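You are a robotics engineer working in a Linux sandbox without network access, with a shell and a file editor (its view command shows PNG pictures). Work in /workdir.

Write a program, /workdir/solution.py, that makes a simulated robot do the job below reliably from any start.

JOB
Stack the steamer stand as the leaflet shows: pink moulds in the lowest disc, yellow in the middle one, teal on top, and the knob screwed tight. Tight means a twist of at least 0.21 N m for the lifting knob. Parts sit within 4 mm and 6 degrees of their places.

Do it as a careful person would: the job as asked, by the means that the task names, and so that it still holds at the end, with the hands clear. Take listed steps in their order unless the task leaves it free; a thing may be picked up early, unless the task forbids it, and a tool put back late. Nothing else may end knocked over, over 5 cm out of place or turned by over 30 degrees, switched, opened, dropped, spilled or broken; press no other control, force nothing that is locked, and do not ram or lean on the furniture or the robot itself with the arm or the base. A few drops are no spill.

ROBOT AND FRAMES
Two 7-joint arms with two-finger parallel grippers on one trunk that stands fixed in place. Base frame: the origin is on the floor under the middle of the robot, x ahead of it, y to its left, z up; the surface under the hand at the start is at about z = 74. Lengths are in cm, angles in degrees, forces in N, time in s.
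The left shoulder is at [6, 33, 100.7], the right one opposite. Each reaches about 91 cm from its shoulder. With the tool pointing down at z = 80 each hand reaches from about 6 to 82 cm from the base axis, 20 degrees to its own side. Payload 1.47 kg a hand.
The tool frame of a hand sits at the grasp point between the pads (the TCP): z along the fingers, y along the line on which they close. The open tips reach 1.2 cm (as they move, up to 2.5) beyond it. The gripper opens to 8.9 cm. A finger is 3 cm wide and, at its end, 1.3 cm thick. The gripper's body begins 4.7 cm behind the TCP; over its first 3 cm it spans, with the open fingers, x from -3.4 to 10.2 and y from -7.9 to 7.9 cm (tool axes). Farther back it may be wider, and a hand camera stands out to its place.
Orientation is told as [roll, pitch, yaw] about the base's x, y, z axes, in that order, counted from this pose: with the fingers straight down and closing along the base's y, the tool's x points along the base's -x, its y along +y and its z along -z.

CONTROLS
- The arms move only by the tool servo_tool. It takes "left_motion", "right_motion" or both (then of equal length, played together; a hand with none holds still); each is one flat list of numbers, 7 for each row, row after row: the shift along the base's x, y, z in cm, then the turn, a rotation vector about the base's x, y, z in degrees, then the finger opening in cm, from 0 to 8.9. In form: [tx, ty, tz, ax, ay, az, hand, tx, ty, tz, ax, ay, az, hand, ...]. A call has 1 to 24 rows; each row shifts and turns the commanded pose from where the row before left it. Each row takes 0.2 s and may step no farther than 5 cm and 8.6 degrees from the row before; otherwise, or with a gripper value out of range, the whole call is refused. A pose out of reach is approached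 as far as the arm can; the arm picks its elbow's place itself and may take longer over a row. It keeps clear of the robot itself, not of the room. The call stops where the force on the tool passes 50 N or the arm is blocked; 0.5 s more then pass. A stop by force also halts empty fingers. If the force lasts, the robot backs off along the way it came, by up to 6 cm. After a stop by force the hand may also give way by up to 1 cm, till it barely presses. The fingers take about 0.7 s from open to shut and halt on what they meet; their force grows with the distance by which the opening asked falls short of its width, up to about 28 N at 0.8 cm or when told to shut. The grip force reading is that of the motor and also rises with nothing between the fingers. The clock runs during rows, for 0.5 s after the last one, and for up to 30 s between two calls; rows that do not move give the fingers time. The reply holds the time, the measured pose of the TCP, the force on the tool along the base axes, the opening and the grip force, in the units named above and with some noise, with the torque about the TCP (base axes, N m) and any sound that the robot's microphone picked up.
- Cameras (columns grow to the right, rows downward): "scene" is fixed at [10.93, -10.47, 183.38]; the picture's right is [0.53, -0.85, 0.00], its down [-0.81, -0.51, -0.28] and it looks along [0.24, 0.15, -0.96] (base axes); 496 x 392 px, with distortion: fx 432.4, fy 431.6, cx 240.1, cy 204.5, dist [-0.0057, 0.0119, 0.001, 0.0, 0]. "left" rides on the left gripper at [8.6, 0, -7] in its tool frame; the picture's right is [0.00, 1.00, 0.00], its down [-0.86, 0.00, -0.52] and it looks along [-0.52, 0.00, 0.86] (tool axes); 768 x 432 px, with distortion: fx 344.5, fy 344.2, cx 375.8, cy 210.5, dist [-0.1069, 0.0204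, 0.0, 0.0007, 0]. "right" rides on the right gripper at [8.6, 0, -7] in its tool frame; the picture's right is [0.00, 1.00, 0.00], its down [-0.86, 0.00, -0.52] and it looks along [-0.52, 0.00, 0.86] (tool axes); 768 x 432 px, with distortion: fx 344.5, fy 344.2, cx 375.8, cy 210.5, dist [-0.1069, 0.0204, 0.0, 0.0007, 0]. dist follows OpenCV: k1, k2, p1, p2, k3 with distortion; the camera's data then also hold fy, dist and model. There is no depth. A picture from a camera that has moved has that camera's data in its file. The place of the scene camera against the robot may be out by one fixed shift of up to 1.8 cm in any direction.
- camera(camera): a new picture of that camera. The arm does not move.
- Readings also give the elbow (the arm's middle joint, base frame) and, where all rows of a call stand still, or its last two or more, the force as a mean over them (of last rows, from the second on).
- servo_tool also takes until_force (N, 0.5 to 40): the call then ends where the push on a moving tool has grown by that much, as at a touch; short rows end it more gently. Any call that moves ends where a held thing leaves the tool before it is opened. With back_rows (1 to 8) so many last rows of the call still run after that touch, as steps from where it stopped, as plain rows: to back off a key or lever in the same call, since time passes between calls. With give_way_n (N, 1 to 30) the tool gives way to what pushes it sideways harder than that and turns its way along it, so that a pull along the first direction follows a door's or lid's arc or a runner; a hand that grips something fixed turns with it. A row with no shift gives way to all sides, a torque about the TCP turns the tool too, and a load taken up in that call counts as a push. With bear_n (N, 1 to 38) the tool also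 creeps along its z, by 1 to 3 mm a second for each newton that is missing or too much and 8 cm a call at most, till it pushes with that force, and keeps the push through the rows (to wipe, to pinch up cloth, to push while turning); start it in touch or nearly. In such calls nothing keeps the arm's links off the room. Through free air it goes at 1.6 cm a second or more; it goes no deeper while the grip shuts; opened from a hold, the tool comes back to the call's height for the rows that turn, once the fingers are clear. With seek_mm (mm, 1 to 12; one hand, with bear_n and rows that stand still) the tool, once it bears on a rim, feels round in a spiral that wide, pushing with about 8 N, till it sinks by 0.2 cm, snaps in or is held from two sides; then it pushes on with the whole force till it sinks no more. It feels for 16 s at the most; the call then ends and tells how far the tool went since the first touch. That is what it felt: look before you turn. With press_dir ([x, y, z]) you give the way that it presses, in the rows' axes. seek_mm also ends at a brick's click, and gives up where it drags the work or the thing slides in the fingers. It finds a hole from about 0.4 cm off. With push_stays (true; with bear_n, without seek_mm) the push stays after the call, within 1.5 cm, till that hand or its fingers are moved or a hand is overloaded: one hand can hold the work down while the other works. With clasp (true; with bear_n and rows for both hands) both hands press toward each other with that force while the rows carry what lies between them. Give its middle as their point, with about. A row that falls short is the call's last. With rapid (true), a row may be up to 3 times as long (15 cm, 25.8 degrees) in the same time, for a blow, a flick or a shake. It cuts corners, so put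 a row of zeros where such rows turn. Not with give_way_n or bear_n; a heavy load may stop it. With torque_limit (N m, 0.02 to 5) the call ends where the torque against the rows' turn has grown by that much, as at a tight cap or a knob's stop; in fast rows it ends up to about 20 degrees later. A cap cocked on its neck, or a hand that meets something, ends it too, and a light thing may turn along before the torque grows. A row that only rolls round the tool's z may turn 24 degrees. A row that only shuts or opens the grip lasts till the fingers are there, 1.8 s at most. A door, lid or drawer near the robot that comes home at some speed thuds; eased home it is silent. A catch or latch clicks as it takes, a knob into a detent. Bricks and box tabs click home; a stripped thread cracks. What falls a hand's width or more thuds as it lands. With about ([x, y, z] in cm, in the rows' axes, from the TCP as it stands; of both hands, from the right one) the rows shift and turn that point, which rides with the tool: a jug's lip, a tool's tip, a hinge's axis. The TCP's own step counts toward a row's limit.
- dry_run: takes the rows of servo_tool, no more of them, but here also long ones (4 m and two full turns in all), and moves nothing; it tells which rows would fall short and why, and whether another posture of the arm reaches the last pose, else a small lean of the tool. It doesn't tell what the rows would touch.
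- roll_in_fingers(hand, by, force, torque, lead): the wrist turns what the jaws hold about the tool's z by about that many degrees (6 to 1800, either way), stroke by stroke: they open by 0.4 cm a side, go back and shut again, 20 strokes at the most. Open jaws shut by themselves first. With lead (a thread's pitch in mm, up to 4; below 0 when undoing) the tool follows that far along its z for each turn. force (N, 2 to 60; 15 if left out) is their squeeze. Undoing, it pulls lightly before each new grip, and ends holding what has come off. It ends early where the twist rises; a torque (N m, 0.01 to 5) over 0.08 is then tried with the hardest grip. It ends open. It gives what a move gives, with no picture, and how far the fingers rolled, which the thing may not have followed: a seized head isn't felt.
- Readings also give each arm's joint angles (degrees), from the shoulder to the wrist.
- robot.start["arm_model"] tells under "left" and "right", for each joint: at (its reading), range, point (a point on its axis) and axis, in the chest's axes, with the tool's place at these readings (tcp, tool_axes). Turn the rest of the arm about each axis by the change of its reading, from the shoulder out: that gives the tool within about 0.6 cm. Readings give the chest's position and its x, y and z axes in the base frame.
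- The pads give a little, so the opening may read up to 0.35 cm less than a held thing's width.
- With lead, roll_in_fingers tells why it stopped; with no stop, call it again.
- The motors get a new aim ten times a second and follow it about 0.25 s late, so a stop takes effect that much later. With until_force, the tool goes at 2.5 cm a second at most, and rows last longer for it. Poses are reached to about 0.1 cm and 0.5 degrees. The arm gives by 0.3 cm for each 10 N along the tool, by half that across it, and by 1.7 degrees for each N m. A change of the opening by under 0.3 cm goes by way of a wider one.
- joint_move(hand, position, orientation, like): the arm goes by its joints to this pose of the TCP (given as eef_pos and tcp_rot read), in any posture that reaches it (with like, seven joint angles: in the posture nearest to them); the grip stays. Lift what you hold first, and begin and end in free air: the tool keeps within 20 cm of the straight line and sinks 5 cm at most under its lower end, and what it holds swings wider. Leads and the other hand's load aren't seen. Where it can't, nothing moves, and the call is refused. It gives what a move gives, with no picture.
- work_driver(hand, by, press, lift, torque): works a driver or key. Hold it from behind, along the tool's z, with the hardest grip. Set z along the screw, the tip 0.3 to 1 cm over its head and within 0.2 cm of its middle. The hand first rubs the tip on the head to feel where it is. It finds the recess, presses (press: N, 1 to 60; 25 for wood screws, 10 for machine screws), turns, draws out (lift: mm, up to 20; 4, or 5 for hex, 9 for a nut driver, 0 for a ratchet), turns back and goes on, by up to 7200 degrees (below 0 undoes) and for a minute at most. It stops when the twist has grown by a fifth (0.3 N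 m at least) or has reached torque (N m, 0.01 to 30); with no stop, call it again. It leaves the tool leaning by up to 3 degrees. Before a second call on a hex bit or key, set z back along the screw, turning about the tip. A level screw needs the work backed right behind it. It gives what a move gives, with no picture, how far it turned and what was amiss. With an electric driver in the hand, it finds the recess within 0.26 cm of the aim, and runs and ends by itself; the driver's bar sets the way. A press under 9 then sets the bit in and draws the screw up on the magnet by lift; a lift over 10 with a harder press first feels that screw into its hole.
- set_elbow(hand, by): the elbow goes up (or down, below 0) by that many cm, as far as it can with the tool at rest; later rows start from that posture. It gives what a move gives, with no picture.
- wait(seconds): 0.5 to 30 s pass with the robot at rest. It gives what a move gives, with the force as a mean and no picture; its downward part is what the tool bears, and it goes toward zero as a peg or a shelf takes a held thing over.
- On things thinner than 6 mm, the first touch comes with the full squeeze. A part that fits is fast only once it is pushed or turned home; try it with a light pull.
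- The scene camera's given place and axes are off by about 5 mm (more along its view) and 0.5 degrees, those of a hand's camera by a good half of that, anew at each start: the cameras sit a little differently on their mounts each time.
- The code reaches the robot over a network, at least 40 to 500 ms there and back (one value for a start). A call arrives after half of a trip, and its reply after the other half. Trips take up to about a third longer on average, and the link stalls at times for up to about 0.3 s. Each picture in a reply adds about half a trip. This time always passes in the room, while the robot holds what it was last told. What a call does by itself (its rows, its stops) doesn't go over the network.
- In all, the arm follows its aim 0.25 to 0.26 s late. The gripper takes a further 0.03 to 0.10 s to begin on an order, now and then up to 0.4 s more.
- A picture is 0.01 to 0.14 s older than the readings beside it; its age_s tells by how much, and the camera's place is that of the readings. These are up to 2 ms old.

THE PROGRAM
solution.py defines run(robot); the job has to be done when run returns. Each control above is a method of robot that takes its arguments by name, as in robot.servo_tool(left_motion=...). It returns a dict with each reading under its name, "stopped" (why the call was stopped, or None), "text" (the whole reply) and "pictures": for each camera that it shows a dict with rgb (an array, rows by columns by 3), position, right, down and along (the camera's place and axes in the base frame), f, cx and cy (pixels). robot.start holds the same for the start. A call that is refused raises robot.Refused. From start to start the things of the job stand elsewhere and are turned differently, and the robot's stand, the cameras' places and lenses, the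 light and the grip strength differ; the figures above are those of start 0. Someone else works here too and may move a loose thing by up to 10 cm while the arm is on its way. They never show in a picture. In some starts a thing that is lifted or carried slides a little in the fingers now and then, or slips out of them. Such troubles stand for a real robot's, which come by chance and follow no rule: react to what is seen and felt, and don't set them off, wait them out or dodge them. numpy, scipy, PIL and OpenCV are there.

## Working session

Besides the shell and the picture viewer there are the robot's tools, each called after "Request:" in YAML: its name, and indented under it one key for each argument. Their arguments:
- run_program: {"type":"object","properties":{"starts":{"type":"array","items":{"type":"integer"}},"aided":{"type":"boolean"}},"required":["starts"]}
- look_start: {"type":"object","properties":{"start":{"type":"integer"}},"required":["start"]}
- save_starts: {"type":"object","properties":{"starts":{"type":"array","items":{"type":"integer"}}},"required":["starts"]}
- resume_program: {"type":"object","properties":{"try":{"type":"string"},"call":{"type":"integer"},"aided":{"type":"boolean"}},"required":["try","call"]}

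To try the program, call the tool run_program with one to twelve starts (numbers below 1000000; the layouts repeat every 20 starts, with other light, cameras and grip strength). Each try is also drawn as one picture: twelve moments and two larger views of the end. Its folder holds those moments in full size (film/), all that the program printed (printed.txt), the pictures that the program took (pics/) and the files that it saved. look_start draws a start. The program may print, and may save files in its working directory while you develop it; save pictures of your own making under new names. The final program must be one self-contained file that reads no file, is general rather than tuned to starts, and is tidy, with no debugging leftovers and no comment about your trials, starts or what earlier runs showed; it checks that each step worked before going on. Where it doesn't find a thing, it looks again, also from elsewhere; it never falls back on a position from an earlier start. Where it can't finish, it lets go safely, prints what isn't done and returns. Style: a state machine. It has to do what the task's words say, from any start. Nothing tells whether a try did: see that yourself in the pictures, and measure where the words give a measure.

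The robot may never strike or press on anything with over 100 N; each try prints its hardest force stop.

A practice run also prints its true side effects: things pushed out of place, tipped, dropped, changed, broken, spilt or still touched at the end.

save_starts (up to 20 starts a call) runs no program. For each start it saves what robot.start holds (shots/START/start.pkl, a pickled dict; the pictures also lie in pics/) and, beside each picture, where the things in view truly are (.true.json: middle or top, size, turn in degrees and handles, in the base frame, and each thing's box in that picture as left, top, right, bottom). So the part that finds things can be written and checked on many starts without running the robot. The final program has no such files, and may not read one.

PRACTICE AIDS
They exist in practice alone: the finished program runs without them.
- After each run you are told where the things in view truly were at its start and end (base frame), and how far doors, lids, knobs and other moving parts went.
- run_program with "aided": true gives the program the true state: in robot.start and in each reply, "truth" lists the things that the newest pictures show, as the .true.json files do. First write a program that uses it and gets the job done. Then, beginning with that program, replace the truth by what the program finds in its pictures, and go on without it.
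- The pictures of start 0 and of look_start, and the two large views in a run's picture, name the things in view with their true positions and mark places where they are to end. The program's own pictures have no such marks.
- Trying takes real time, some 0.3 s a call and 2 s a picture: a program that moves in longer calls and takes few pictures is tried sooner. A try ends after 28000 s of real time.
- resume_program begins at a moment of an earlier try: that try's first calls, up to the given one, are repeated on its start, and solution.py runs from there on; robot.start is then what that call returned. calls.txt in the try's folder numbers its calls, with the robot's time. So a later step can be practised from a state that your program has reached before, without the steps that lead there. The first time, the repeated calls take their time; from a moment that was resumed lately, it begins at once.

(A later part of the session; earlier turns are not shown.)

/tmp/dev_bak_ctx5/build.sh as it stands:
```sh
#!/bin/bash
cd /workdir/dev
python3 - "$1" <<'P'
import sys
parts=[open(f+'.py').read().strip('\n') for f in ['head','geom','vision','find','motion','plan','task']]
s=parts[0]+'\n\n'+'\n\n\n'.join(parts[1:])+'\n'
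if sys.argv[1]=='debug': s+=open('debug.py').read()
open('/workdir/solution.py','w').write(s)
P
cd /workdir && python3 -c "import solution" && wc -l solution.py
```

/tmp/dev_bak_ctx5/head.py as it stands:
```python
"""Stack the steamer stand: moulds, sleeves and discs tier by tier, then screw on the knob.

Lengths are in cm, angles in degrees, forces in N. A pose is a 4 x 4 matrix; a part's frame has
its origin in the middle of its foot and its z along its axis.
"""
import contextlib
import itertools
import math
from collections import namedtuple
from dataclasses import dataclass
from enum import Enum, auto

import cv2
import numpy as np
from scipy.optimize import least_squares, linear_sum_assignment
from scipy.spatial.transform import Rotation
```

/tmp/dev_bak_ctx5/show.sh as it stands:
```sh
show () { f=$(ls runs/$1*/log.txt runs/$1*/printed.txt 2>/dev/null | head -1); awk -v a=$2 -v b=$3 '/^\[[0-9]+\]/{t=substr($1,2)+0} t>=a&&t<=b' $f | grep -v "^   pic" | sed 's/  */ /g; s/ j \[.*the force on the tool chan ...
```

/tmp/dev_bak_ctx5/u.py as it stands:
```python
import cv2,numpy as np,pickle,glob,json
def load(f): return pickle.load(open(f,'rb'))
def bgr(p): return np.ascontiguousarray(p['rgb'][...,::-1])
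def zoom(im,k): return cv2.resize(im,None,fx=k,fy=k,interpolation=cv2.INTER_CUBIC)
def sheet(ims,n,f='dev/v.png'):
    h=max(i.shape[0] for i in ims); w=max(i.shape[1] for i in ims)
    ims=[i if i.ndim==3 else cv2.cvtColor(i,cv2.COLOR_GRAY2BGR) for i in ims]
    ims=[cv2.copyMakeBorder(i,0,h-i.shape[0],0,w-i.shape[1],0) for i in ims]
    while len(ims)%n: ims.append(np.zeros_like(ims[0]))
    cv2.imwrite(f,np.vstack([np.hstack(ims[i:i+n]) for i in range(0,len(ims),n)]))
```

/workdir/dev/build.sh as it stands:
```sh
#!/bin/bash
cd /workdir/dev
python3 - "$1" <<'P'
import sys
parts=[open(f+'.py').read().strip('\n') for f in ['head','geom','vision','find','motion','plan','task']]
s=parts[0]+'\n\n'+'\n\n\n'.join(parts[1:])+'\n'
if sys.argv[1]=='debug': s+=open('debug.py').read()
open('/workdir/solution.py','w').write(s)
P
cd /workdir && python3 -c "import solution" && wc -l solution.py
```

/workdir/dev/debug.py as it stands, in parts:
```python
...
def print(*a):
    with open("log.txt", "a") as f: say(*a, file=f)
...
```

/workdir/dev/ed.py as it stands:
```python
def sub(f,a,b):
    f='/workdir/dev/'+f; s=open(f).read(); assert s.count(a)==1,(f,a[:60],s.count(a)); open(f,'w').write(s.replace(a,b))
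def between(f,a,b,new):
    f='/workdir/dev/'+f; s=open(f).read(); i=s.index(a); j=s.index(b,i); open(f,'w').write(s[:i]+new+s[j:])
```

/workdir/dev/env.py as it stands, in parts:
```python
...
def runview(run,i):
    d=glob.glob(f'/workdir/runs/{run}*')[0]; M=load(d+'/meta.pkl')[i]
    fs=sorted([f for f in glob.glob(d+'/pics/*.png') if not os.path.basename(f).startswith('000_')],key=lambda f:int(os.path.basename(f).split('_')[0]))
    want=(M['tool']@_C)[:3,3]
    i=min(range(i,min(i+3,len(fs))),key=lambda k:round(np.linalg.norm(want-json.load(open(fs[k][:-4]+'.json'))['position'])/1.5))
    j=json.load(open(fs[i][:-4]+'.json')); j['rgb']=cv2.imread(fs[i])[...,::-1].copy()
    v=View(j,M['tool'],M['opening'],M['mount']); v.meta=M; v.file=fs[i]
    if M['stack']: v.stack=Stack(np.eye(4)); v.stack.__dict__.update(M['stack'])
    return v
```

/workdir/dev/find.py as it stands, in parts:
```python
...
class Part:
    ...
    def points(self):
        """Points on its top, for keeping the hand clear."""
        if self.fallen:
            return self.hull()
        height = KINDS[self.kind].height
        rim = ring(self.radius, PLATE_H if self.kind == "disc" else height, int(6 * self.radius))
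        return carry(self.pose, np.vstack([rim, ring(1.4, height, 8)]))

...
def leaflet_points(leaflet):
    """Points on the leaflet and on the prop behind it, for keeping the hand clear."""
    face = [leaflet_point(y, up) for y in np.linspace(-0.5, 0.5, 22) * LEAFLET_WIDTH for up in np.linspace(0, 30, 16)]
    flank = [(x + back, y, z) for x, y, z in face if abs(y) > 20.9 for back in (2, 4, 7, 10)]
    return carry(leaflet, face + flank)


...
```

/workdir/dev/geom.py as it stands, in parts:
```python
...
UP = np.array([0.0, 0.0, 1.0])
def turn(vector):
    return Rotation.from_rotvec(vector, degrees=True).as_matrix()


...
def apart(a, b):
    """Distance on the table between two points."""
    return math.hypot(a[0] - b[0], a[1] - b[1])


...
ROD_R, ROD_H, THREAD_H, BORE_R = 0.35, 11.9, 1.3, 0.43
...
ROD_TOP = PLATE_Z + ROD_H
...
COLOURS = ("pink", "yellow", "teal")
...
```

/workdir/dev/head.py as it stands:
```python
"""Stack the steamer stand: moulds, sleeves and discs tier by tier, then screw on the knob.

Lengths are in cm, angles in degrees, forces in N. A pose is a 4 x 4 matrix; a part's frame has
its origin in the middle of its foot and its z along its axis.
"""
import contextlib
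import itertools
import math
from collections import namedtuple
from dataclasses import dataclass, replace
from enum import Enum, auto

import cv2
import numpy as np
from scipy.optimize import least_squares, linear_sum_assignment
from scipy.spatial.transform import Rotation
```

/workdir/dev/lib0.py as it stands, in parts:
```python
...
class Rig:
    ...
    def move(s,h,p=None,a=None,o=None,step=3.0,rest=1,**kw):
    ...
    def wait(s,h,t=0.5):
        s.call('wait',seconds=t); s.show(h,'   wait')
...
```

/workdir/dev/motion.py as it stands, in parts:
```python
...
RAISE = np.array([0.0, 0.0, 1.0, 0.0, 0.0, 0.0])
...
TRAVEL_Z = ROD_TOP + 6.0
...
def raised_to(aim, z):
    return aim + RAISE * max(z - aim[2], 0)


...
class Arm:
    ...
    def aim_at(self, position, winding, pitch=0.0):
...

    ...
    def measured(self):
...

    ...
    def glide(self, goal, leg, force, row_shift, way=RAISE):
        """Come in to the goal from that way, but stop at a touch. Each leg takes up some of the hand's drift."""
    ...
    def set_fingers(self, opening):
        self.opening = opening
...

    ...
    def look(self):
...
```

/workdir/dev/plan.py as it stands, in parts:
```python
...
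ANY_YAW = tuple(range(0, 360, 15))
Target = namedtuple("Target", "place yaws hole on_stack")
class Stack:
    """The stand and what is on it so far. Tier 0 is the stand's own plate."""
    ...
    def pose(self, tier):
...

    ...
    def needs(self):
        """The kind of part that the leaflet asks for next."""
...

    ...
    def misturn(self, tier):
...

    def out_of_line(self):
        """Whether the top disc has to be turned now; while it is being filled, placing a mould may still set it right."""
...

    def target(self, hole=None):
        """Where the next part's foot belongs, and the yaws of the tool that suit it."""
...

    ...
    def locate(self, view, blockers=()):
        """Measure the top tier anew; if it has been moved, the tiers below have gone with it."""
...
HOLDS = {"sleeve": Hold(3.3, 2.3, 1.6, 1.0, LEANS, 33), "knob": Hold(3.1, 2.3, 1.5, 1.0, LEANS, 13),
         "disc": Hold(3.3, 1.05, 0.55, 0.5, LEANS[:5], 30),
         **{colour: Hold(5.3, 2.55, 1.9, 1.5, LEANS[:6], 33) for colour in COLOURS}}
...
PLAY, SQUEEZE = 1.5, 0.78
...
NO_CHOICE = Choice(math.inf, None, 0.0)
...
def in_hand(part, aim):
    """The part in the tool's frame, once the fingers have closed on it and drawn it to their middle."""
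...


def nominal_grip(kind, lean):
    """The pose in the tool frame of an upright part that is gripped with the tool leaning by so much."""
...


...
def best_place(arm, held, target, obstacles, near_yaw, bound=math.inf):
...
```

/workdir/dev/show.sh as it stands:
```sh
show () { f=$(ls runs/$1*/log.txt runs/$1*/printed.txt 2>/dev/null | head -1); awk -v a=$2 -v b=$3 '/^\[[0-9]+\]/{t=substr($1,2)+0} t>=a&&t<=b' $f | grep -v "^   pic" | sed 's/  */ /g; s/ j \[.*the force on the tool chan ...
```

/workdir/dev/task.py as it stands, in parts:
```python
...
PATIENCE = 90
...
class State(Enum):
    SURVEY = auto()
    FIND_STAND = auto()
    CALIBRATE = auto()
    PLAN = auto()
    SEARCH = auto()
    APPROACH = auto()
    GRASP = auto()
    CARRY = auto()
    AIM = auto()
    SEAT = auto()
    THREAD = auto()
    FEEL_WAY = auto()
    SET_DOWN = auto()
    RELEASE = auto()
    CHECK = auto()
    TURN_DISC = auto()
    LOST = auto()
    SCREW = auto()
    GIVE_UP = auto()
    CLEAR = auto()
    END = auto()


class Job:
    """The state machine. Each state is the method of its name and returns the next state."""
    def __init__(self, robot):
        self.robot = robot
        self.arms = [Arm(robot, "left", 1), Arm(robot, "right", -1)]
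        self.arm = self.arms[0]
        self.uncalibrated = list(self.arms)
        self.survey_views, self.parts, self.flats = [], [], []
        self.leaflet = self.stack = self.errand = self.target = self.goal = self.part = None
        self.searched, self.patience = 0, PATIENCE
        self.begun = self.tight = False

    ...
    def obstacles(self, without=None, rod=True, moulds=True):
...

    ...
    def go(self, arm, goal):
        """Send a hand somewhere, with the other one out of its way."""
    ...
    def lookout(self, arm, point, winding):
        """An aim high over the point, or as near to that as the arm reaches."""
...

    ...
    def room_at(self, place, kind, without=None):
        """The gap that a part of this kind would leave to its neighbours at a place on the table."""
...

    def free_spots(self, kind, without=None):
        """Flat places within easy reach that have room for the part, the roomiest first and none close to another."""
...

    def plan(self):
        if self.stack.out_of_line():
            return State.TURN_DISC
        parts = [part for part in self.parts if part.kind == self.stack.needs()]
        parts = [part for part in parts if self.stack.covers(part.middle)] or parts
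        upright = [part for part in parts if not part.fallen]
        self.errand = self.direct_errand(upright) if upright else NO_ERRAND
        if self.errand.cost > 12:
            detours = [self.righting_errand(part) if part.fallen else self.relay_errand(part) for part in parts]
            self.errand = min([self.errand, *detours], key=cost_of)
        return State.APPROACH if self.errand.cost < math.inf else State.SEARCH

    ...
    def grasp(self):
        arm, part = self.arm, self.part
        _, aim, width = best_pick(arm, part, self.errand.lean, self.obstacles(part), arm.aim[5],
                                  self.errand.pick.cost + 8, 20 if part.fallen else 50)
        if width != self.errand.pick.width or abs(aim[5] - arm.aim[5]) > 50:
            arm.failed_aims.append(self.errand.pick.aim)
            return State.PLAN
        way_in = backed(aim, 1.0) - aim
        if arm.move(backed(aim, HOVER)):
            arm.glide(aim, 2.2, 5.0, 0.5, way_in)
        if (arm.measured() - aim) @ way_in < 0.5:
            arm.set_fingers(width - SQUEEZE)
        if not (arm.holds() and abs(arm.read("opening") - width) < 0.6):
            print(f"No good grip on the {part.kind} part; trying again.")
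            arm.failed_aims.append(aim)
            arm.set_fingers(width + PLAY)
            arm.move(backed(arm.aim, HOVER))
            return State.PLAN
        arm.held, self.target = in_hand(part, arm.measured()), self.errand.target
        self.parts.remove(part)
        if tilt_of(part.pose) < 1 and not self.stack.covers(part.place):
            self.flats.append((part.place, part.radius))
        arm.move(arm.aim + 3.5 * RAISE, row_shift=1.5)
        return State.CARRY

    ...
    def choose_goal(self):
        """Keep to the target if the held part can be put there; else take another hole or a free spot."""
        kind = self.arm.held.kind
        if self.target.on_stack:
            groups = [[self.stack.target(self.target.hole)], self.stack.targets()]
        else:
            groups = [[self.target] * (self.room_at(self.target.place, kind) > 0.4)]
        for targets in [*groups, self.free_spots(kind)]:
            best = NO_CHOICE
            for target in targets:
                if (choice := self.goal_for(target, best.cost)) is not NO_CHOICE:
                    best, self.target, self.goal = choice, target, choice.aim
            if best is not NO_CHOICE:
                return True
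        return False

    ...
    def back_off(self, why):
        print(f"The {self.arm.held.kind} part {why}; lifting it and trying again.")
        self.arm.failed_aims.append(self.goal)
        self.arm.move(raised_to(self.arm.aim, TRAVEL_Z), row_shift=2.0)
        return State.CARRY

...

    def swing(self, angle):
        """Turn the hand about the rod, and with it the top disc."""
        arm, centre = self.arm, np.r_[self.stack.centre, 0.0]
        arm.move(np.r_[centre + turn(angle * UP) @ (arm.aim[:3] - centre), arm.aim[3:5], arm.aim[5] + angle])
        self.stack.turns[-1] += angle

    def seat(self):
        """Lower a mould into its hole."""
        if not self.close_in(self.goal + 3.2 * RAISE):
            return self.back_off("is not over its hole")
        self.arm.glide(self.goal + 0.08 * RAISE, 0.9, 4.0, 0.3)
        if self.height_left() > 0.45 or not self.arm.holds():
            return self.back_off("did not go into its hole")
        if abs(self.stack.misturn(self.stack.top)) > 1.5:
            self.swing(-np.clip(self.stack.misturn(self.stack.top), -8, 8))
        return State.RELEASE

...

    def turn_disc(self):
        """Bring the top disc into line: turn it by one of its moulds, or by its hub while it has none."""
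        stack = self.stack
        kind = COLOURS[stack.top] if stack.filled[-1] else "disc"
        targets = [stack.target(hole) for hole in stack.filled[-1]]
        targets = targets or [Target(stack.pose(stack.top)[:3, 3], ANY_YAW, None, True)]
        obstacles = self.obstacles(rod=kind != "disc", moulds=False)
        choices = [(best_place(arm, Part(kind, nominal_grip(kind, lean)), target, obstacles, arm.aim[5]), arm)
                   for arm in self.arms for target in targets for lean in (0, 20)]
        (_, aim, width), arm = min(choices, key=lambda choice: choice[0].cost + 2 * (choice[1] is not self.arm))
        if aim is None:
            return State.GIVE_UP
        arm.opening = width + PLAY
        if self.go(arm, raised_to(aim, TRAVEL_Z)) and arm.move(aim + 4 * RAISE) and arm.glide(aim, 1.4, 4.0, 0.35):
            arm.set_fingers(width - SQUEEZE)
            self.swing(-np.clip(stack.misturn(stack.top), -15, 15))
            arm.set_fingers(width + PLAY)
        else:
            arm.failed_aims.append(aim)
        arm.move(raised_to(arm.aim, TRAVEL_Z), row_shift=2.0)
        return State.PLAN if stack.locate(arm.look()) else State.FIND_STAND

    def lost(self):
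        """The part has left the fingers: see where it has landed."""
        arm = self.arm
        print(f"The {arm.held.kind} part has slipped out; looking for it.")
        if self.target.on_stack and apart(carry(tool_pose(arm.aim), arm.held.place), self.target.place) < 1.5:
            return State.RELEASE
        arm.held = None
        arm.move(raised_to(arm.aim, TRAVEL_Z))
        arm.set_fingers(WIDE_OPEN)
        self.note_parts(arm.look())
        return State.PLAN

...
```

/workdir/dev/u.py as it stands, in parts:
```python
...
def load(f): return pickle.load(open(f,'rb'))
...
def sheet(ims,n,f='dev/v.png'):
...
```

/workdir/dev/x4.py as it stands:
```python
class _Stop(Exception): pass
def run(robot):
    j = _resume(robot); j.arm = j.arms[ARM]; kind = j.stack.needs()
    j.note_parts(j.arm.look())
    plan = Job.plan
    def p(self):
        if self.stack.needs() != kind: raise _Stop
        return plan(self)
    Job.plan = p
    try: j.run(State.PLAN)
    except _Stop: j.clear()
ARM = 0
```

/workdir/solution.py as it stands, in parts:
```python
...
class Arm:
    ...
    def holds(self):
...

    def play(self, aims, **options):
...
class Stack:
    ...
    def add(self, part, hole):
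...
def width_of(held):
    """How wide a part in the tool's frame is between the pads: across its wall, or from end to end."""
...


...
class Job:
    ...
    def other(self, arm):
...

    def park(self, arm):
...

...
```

```bash
cd /workdir/dev; cat >> env.py <<'E'
def mkjob(f):
    m=load(f); s0=load('/workdir/shots/0/start.pkl')
    class R: start=s0; Refused=KeyError
    j=Job(R()); j.uncalibrated=[]; j.begun=True; j.parts=[Part(*p) for p in m['parts']]; j.flats=m['flats']; j.leaflet=m['leaflet']
    j.stack=Stack(np.eye(4)); j.stack.__dict__.update(m['stack'])
    for a,x,mo in zip(j.arms,m['aims'],m['mounts']): a.aim=x; a.mount=mo
    return j
E
cat > t18.py <<'E'
from env import *
j=mkjob(sorted(glob.glob('/workdir/runs/030_start76/model_016*'))[0]); print(j.leaflet[:2,3]); j.parts=[]
def ok(t,kind):
    ob=j.obstacles(rod=t.hole is not None)
    return any(best_place(a,Part(kind,nominal_grip(kind,l)),t,ob,0) is not NO_CHOICE for l in ((0,) if kind=='knob' else HOLDS[kind].leans) for a in j.arms)
for fx in (70,75,80):
  j.leaflet[0,3]=fx; print('leaflet',fx)
  for x in (54,57,60,63,66,68):
    if x>fx-8.3: continue
    row=[]
    for y in (-10,-5,0,5,10,15,20):
        bad=''
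        for tier,kind in enumerate(COLOURS):
            n=0
            for yaw in (0,22,45,67):
                s=j.stack; s.centre=np.array([x,y],float); s.turns=[yaw]*(tier+1); s.sleeves=tier
                f=False
                for h in range(4):
                    s.filled=[set(range(4))]*tier+[set(range(4))-{h}]
                    f|=not ok(s.target(h),kind)
                n+=f
            bad+=str(n)
        s.filled=[set(range(4))]*3; bad+='K'*(not ok(s.target(),'knob'))
        row.append(bad.ljust(4))
    print(' x',x,*row)
E
python3 t18.py
```

```text
[75.7  8. ]
leaflet 70
 x 54 000  000  000  000  000  000  000 
 x 57 000  200  100  200  100  200  200 
 x 60 400  400  400  400  400  400  400 
leaflet 75
 x 54 000  000  000  000  000  000  000 
 x 57 000  000  100  000  000  000  000 
 x 60 000  200  300  200  000  000  100 
 x 63 400  400  300  400  400  300  300 
 x 66 400  400  400  400  400  400  400 
leaflet 80
 x 54 000  000  000  000  000  000  000 
 x 57 000  000  100  000  000  000  000 
 x 60 000  200  300  200  000  000  100 
 x 63 300  400  300  400  300  200  100 
 x 66 400  400  400  400  400  400  400 
 x 68 400  400  440K 400  400  400  400 
```

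```bash
cd /workdir/dev; python3 - <<'E'
from ed import *
sub('head.py','import contextlib\n','import contextlib\nimport copy\n')
sub('task.py','''    TURN_DISC = auto()
''','''    TURN_DISC = auto()
    TURN_STAND = auto()
''')
sub('task.py','''        self.searched, self.patience = 0, PATIENCE
        self.begun''','''        self.searched, self.setbacks, self.patience = 0, 0, PATIENCE
        self.begun''')
sub('task.py','''    def plan(self):
        if self.stack.out_of_line():
            return State.TURN_DISC
''','''    def holes_in_reach(self, angle=0.0):
        """How many empty holes of the stand's own plate a hand could fill, were the stand turned by so much."""
        stack, kind = copy.deepcopy(self.stack), COLOURS[0]
        stack.turns[0] += angle
        obstacles = np.vstack([leaflet_points(self.leaflet), stack.points()])
        grips = [(arm, Part(kind, nominal_grip(kind, lean))) for lean in HOLDS[kind].leans for arm in self.arms]
        return sum(any(best_place(arm, held, target, obstacles, 0) is not NO_CHOICE for arm, held in grips)
                   for target in stack.targets())

    def plan(self):
        if self.stack.out_of_line():
            return State.TURN_DISC
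        if self.stack.needs() == COLOURS[0] and not self.holes_in_reach():
            return State.TURN_STAND
''')
sub('task.py','''        arm.held, self.target = in_hand(part, arm.measured()), self.errand.target
''','''        arm.held, self.target, self.setbacks = in_hand(part, arm.measured()), self.errand.target, 0
''')
sub('task.py','''        """Keep to the target if the held part can be put there; else take another hole or a free spot."""
        kind = self.arm.held.kind
        if self.target.on_stack:
            groups = [[self.stack.target(self.target.hole)], self.stack.targets()]
''','''        """Keep to the target if the held part can be put there; else take another hole or a free spot."""
        kind = self.arm.held.kind
        if self.target.on_stack:
            groups = [[self.stack.target(self.target.hole)], self.stack.targets()] * (self.setbacks < 2)
''')
sub('task.py','''        self.arm.failed_aims.append(self.goal)
        self.arm.move(raised_to(self.arm.aim, TRAVEL_Z), row_shift=2.0)
''','''        self.setbacks += 1
        self.arm.failed_aims.append(self.goal)
        self.arm.move(raised_to(self.arm.aim, TRAVEL_Z), row_shift=2.0)
''')
between('task.py','    def swing(self, angle):','    def seat(self):','''    def swing(self, angle):
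        """Turn the hand about the rod, and with it the top tier."""
        arm, start, centre = self.arm, self.arm.aim, np.r_[self.stack.centre, 0.0]
        arm.move(np.r_[centre + turn(angle * UP) @ (start[:3] - centre), start[3:5], start[5] + angle])
        self.stack.turns[-1] += arm.aim[5] - start[5]

''')
between('task.py','    def turn_disc(self):','    def lost(self):','''    def twist(self, arm, aim, width, angle, lift=0.0):
        """Grip the stack at an aim, turn its top tier about the rod, and see how it stands then."""
        arm.opening = width + PLAY
        if self.go(arm, raised_to(aim, TRAVEL_Z)) and arm.move(aim + 4 * RAISE) and arm.glide(aim, 1.4, 4.0, 0.35):
            arm.set_fingers(max(width - SQUEEZE, 0.0))
            arm.move(arm.aim + lift * RAISE)
            self.swing(angle)
            arm.move(arm.aim - lift * RAISE, row_shift=0.2)
            arm.set_fingers(width + PLAY)
        else:
            arm.failed_aims.append(aim)
        arm.move(raised_to(arm.aim, TRAVEL_Z), row_shift=2.0)
        return State.PLAN if self.stack.locate(arm.look()) else State.FIND_STAND

    def turn_disc(self):
        """Bring the top disc into line: turn it by one of its moulds, or by its hub while it has none."""
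        stack = self.stack
        kind = COLOURS[stack.top] if stack.filled[-1] else "disc"
        targets = [stack.target(hole) for hole in stack.filled[-1]]
        targets = targets or [Target(stack.pose(stack.top)[:3, 3], ANY_YAW, None, True)]
        obstacles = self.obstacles(rod=kind != "disc", moulds=False)
        choices = [(best_place(arm, Part(kind, nominal_grip(kind, lean)), target, obstacles, arm.aim[5]), arm)
                   for arm in self.arms for target in targets for lean in (0, 20)]
        (_, aim, width), arm = min(choices, key=lambda choice: choice[0].cost + 2 * (choice[1] is not self.arm))
        if aim is None:
            return State.GIVE_UP
        return self.twist(arm, aim, width, -np.clip(stack.misturn(stack.top), -15, 15))

    def turn_stand(self):
        """Turn the stand by its rod, so that holes which are too far off or too close to the leaflet come round."""
        angle = max((25, -25, 50, -50, 90, -90, 135, -135, 180), key=self.holes_in_reach)
        arm = min(self.arms, key=lambda arm: apart(arm.shoulder, self.stack.centre))
        if not self.go(arm, self.lookout(arm, self.stack.centre, 0)) or not self.stack.locate(arm.look()):
            return State.FIND_STAND
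        aim = arm.aim_at((*self.stack.centre, ROD_TOP - 1.0), -arm.side * angle / 2)
        return self.twist(arm, aim, 2 * ROD_R, angle, 0.5)

''')
E
cd ..; grep -n -E "^[0-9]+ 16[0-9]\.[0-9] s" runs/030_start76/calls.txt; ls runs/030_start76/model_016*; sed -i 's/^ARM = .*/ARM = 0/' dev/x4.py; python3 dev/mkres.py runs/030_start76/model_0164.pkl dev/x4.py || python3 dev/mkres.py runs/030_start76/model_0165.pkl dev/x4.py; cat dev/ed.py
```

```text
80:80 160.8 s servo_tool
81:81 162.7 s servo_tool
82:82 164.6 s servo_tool
83:83 164.8 s camera
runs/030_start76/model_0164.pkl
1973 solution.py
def sub(f,a,b):
    f='/workdir/dev/'+f; s=open(f).read(); assert s.count(a)==1,(f,a[:60],s.count(a)); open(f,'w').write(s.replace(a,b))
def between(f,a,b,new):
    f='/workdir/dev/'+f; s=open(f).read(); i=s.index(a); j=s.index(b,i); open(f,'w').write(s[:i]+new+s[j:])
```

```bash
cd /workdir/dev; python3 - <<'E'
from ed import *
between('task.py','    def choose_goal(self):','            best = NO_CHOICE\n            for target in targets','''    def choose_goal(self):
        """Keep to the target if the held part can be put there; else take another hole, or a free spot for a new grip."""
        kind = self.arm.held.kind
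        if not self.target.on_stack:
            groups = [[self.target] * (self.room_at(self.target.place, kind) > 0.4), self.free_spots(kind)]
        elif self.setbacks < 2:
            groups = [[self.stack.target(self.target.hole)], self.stack.targets(), self.free_spots(kind)]
        else:
            groups = [self.free_spots(kind), self.stack.targets()]
        for targets in groups:
''')
E
cd ..; python3 dev/mkres.py runs/030_start76/model_0164.pkl dev/x4.py
```

```text
1975 solution.py
```

Request:
resume_program:
  try: "030_start76"
  call: 83

```text
start 76: the program ran to its end; ended at 296 s after 71 calls; force stops 0; side effects: none; picture: runs/031_start76/film.png
truly, at the start (base frame, cm): steamer stand middle [60.8, 3.1, 81.0], turned 66.0 degrees; pink cake mould middle [55.5, 54.3, 75.6], turned 153.0 degrees; pink cake mould middle [51.5, 36.5, 76.0], turned -90.0 degrees; pink cake mould middle [43.3, -33.1, 76.0], turned -90.0 degrees; pink cake mould middle [51.5, -15.9, 76.0], turned -90.0 degrees; spacer sleeve middle [37.2, 45.3, 75.5], turned -160.0 degrees; steamer disc middle [64.0, 33.7, 75.2], turned -90.0 degrees; yellow cake mould middle [43.3, 27.9, 76.0], turned -90.0 degrees; yellow cake mould middle [51.5, 45.1, 76.0], turned -90.0 degrees; yellow cake mould middle [43.3, -24.5, 76.0], turned -90.0 degrees; yellow cake mould middle [56.0, -35.6, 76.0], turned 135.0 degrees; spacer sleeve middle [41.5, -2.3, 75.5], turned 154.0 degrees; steamer disc middle [64.0, -21.7, 75.2], turned -90.0 degrees; teal cake mould middle [43.3, 36.5, 76.0], turned -90.0 degrees; teal cake mould middle [52.9, 19.2, 75.6], turned 57.0 degrees; teal cake mould middle [41.9, -16.3, 76.0], turned 124.0 degrees
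truly, at the end (base frame, cm): steamer stand middle [65.4, 11.1, 81.0], turned -151.0 degrees; pink cake mould middle [64.0, 6.0, 76.7], turned -59.0 degrees; pink cake mould middle [70.3, 9.6, 76.7], turned -61.0 degrees; pink cake mould middle [60.5, 12.5, 76.7], turned -31.0 degrees; pink cake mould middle [66.8, 16.1, 76.7], turned -61.0 degrees; steamer disc middle [64.0, 33.7, 75.2], turned -90.0 degrees; yellow cake mould middle [43.3, 27.9, 76.0], turned -90.0 degrees; yellow cake mould middle [51.5, 45.1, 76.0], turned -90.0 degrees; yellow cake mould middle [43.3, -24.5, 76.0], turned -90.0 degrees; yellow cake mould middle [56.0, -35.6, 76.0], turned 135.0 degrees; spacer sleeve middle [41.5, -2.3, 75.5], turned 154.0 degrees; steamer disc middle [64.0, -21.7, 75.2], turned -90.0 degrees; teal cake mould middle [52.9, 19.2, 75.6], turned 57.0 degrees; teal cake mould middle [41.9, -16.3, 76.0], turned 124.0 degrees; teal cake mould middle [51.5, -24.5, 76.0], turned -90.0 degrees; lifting knob middle [41.1, -41.9, 75.6], turned 102.0 degrees
```

```bash
cd /workdir; source dev/show.sh; show 031_start76 0 205 150; for s in 67 69 78 82; do echo == $s; done >/dev/null; show 030_start67 528 560 130; show 030_start69 535 560 150;  show 030_start78 80 104 130; show 030_start62 165 185 150
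```

```text
[164] PLAN
[164] TURN_STAND
 stack True [65.34 10.98] [25.58] q 0.76 sh 1.00 dz 0.02 tilt 0.4
 glide True [3, -2, 270] [3, -4, 134] [-4, 0, 1]
 stack True [65.44 11.1 ] [163.97] q 0.78 sh 1.00 dz 0.04 tilt 0.2
[194] PLAN
 errand right pink [ 43.41 -33.15 74.27] lean -20 cost 6.6 hole 0 [60.53 12.51 75.1 ] w -104 cpu 0.2
[194] APPROACH
 elbow right [ 18.04 -58.43 110.74] -> [ 8.99 -37.71 129.86] [ 71. -13. -58. 147. -43. 48. -60.]
[528] RELEASE
[532] CHECK
Placed: sleeve.
 stack True [48.13 -3.2 ] [30. 75.35] q 0.67 sh 0.98 dz 0.03 tilt 0.3
 part sleeve [48.12 -3.21 82.25] tilt 0.3 q 0.72 misturn 0.4 open 4.82 0.0
[532] PLAN
 errand left disc [58.87 23.73 74.38] lean 0 cost 0.0 hole None [48.13 -3.2 85.2 ] w -35 cpu 0.0
[532] APPROACH
[537] GRASP
 glide True [7, 10, 493] [4, -11, 341] [16, -7, 162] [10, -6, -13]
No good grip on the disc part; trying again.
 part disc [58.9 23.73 74.4 ] tilt 0.0 q 0.89 misturn 0.4 open 4.79 0.0
[549] PLAN
 errand left disc [58.9 23.73 74.4 ] lean 0 cost 0.2 hole None [48.13 -3.2 85.2 ] w -65 cpu 0.0
[549] APPROACH
The disc part is not as it was seen; looking for it again.
[554] PLAN
 errand left disc [58.48 31.1 74.41] lean 0 cost 0.0 hole None [48.13 -3.2 85.2 ] w -43 cpu 0.0
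[554] APPROACH
[559] GRASP
 glide True [2, 11, 446] [-5, -13, 221] [14, -5, 1]
 part disc [58.5 31.11 74.4 ] tilt 0.0 q 0.84 misturn 0.4 open 3.21 27.4
[540] AIM
 held q 0.68 [-0.59 0.02 4.11] d [-0.1 0.03 0.07] swing -0.0
 stack True [57.75 9.01] [162.37 -61.47] q 0.69 sh 0.78 dz 0.15 tilt 2.3
[540] THREAD
 held q 0.68 [-0.58 0.03 4.11] d [ 0.01 0. -0.01] swing -0.0
 stack True [57.79 9. ] [162.37 -61.41] q 0.68 sh 0.79 dz 0.15 tilt 2.3
The sleeve part is not over the rod; lifting it and trying again.
 left [ 0.02 -0.16 7.5 0.28 0.19 30.2 ] F [-0.1 0.3 0.1] j [ 23. 34. 23. 80. -16. 58. 18.] w 9
[542] CARRY
[543] AIM
 held q 0.66 [-0.62 0.04 4.14] d [-0.04 0.02 0.03] swing -0.0
 stack True [57.77 9.02] [162.37 -61.42] q 0.69 sh 0.77 dz 0.19 tilt 2.4
[543] THREAD
 held q 0.68 [-0.63 0.05 4.15] d [-0. 0. 0.01] swing -0.0
 stack True [57.78 9. ] [162.37 -61.42] q 0.68 sh 0.77 dz 0.16 tilt 2.1
 glide True [-8, -1, 334] [-4, -4, 279] [5, -1, 236] [9, -2, 167] [4, -5, 113] [-8, 0, 53] [2, -4, 4]
 left [ 0.02 -0.04 3.64 -0.51 0.02 -0.5 ] F [ 0. -0.6 0.3] j [ 21. 36. 24. 83. -18. 54. 19.] w 9
[558] FEEL_WAY
 held q 0.65 [-0.57 0.02 4.08] d [ 0.06 -0.02 -0.06] swing 0.0
 glide True [-1, -10, 175] [0, -7, 0]
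 left [ 0.01 0.01 0.08 -0.01 -0.48 -0.2 ] F [-2.3 -2.9 0.9] j [ 22. 39. 23. 85. -19. 50. 20.] w 9
[89] GRASP
 glide True [75, 13, 419] [39, 6, 218] [-1, -4, -6]
No good grip on the pink part; trying again.
 part pink [55.27 59.41 73.99] tilt 0.0 q 0.83 misturn 0.0 open 6.78 0.2
[103] PLAN
 errand left pink [51.35 41.37 74.39] lean -10 cost 2.9 hole 0 [54.05 12.5 75.1 ] w -55 cpu 0.6
[103] APPROACH
 elbow left [ 17.91 56.65 114.44] -> [ 17.73 39.78 127.22] [ 136. -18. -139. 119. -23. 56. -35.]
 unwind left [ 136. -18. -139. 119. -23. 56. -35.] -> [ -1. 9. -9. 100. -7. 78. -53.] [ 54.39 44.21 100.39 0.1 -10. 134.9 ] 7 s
[171] AIM
 held q 0.68 [0.21 0.01 4.09] d [-0.09 0.02 -0.07] swing 0.0
 stack True [49.98 2.53] [77.45] q 0.74 sh 0.94 dz 0.01 tilt 0.2
[171] SEAT
 held q 0.73 [0.19 0.01 4.12] d [-0.02 0. 0.03] swing -0.0
 stack True [49.95 2.53] [77.37] q 0.68 sh 0.47 dz 0.01 tilt 0.1
 ! left [ 55.42 1.31 79.65 0.3 -9.8 167.3 ] -> [ 55.25 1.26 79.28 0.32 -9.9 167.48] F [ 0.1 0.6 -0.8] o 5.24 TOUCH
 glide False [5, 6, 229] [10, 7, 145] [17, 4, 81] [-2, -3, 38]
The pink part did not go into its hole; lifting it and trying again.
 left [-0.2 -0.01 14.82 -0.01 -0. -0.07] F [-0.7 -0.6 -0.1] j [ 69. 47. -62. 74. 41. 92. -2.] w 20
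[183] CARRY
[184] AIM
 held q 0.64 [0.29 0.01 4.04] d [ 0.09 0. -0.08] swing 0.0
 stack True [49.96 2.51] [77.46] q 0.74 sh 0.94 dz 0.01 tilt 0.2
[184] SEAT
 held q 0.74 [0.26 0.01 4.08] d [-0.03 -0. 0.04] swing -0.0
 stack True [49.96 2.53] [77.3] q 0.68 sh 0.48 dz -0.01 tilt 0.1
 glide True [-3, -12, 224] [-11, -7, 169] [1, 0, 75] [1, 1, 1]
 left [ 0.01 0.01 0.09 -0.15 -0.01 -0. ] F [-0.2 -0.3 0.2] j [ 69. 57. -56. 83. 48. 76. -7.] w 20
```

```bash
cd /workdir; ls runs/030_start67/film | tr '\n' ' '; cat > dev/ends.py <<'E'
import sys; sys.path.insert(0,'/workdir/dev')
from u import *
import os
ims=[]
for d in sorted(sum([glob.glob('/workdir/runs/'+p+'*') for p in sys.argv[1:]],[])):
    fs=sorted([f for f in glob.glob(d+'/pics/*.png')],key=lambda f:int(os.path.basename(f).split('_')[0]))
    im=cv2.imread(fs[-1])[:300,214:554]; im=(255*(im/255.)**0.8).astype(np.uint8)[::-1,::-1].copy(); im=cv2.resize(im,(255,225),interpolation=cv2.INTER_AREA)
    cv2.putText(im,d.split('start')[1],(4,18),0,0.6,(0,255,0),2); ims.append(im)
sheet(ims,min(len(ims),4),'/workdir/dev/v.png')
E
python3 dev/ends.py 030
```

```text
00_0s.png 01_26s.png 02_82s.png 03_109s.png 04_161s.png 05_202s.png 06_286s.png 07_356s.png 08_493s.png 09_610s.png 10_845s.png 11_948s.png 
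```

View /workdir/dev/v.png

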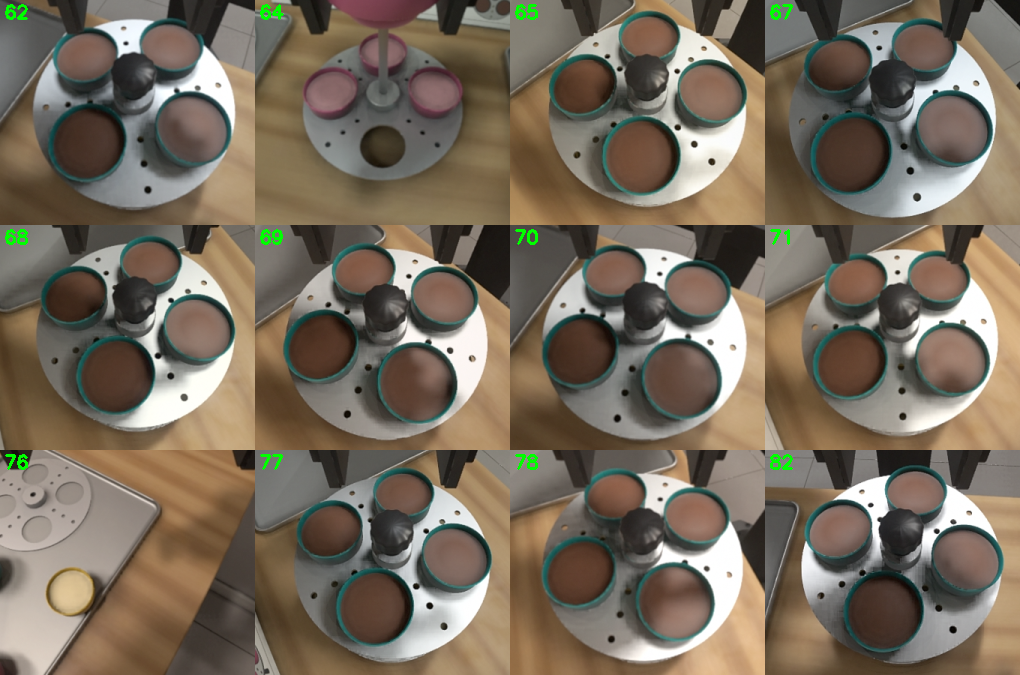

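```bash
cd /workdir; for d in runs/013* runs/016* runs/026* runs/030*; do f=$(ls $d/log.txt $d/printed.txt 2>/dev/null | head -1); grep -B7 -A4 "has slipped out" $f | grep -E "^   ! |slipped|fallen|errand" | sed 's/  */ /g' | cut -c1-62 | tr '\n' '|' | sed "s/^/${d:5} /" | cut -c1-250; grep -q "has slipped out" $f && echo; done
```

```text
013_start41  ! left [ 68.78 47.75 81.88 -0.2 -0.4 150.1 ] -> [ 68.73 47.69|The sleeve part has slipped out; looking for it.| errand left sleeve [68.73 47.57 74.28] lean 0 cost 0.0 hole N|The disc part has slipped out; looking for it.| ! left [ 39.9 -

013_start47  ! right [ 48.11 -3.13 89.74 0.2 -6. -119.1 ] -> [ 48.03 -3.01| ! right [ 48.17 -3.13 93.99 0.3 -5.8 -119.1 ] -> [ 48.11 -3.1|The disc part has slipped out; looking for it.| errand left disc [59.03 23.43 74.34] lean 0 cost 0.5 hole Non|

016_start45  ! right [ 48.82 -32.43 94.29 -0.1 -9.8 -224.8 ] -> [ 61.56 1.|The pink part has slipped out; looking for it.| errand left pink [56.55 36.36 74.3 ] lean -10 cost 3.5 hole 0|

016_start49  ! left [ 47.8 59.28 93.98 -0.1 -9.9 254.8 ] -> [ 59.59 14.06 |The pink part has slipped out; looking for it.| errand left pink [48.95 59.38 73.98] lean -10 cost 2.7 hole 0|

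016_start50  ! left [ 47.18 33.84 93.91 0. 0.2 194. ] -> [ 50.96 -2.62 93.|The yellow part has slipped out; looking for it.| errand left yellow [38.03 22.92 74.19] lean 0 cost 1.4 hole 3|

026_start53  ! left [ 33.27 22.85 81.89 0. 0.1 224.9 ] -> [ 33.37 22.79 82|The yellow part has slipped out; looking for it.| errand left yellow [32.97 23.24 74.3 ] lean 0 cost 1.8 hole 0| ! right [ 41.38 -29.54 81.95 0.1 0. -119.9 ] -> [ 41.54 -29.5|

026_start54  ! right [ 53.65 -21.07 93.86 0.1 0.1 -135.8 ] -> [ 47.16 -12.|The disc part has slipped out; looking for it.| errand right disc [ 53.8 -21.45 74.44] lean 0 cost 0.0 hole N|

026_start56  ! right [ 55.91 -17.16 93.89 0. -0.1 -163.2 ] -> [ 56.08 1.44|The teal part has slipped out; looking for it.| fallen teal [ 56.72 -14.02 75.74] axis [-0.11 0.02 -0.99] q0.| errand right teal [ 41.81 -16.29 74.27] lean 0 cost 1.3 hole |

026_start58  ! left [ 46.17 25.64 98.8 0.3 -0.5 147.4 ] -> [ 53.17 8.72 93|The yellow part has slipped out; looking for it.| fallen yellow [36.91 19.63 75.75] axis [-0. -0.01 -1. ] q0.80| errand right yellow [36.91 19.64 77.35] lean -30 cost 42.9 ho|

030_start82  ! right [ 50.7 -18.05 81.89 0. -9.8 -45.2 ] -> [ 50.77 -18.12|The pink part has slipped out; looking for it.| errand right pink [ 51.33 -18.11 74.39] lean -10 cost 4.8 hol|
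```

```bash
cd /workdir; cat > dev/x7.py <<'E'

# ---- practice harness: injected drops
_carry0 = Job.carry
_seen = set()
def _carry(self):
    arm = self.arm
    key = (self.stack.needs(), self.stack.top, len(self.stack.filled[-1]))
    if not hasattr(self, "rng"): self.rng = np.random.default_rng(int(abs(self.stack.centre[0]) * 1e4))
    if key not in _seen and arm.holds() and self.choose_goal():
        _seen.add(key)
        if self.rng.random() < (0.28 if key[0] in COLOURS else 0.5):
            top = raised_to(arm.aim, TRAVEL_Z); way = (raised_to(self.goal, TRAVEL_Z) - top); way[3:] = 0
            way *= min(1, 2.5 / np.linalg.norm(way))
            if apart(self.other(arm).aim, top) < 42: self.park(self.other(arm))
            if arm.move(top):
                grip = arm.opening; arm.opening = width_of(arm.held) + 0.8
                k = self.rng.random()
                arm.play([top + way * k * i for i in (0.3, 1, 2, 2.7, 3, 3, 3, 3)])
                arm.set_fingers(grip); self.robot.wait(seconds=2)
                print("DROP", key[0], arm.aim[:2])
    return _carry0(self)
Job.carry = _carry
E
dev/build.sh debug; cat dev/x7.py >> solution.py; python3 -c "import solution"; cp solution.py dev/sol_032.py
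```

```text
1975 solution.py
```

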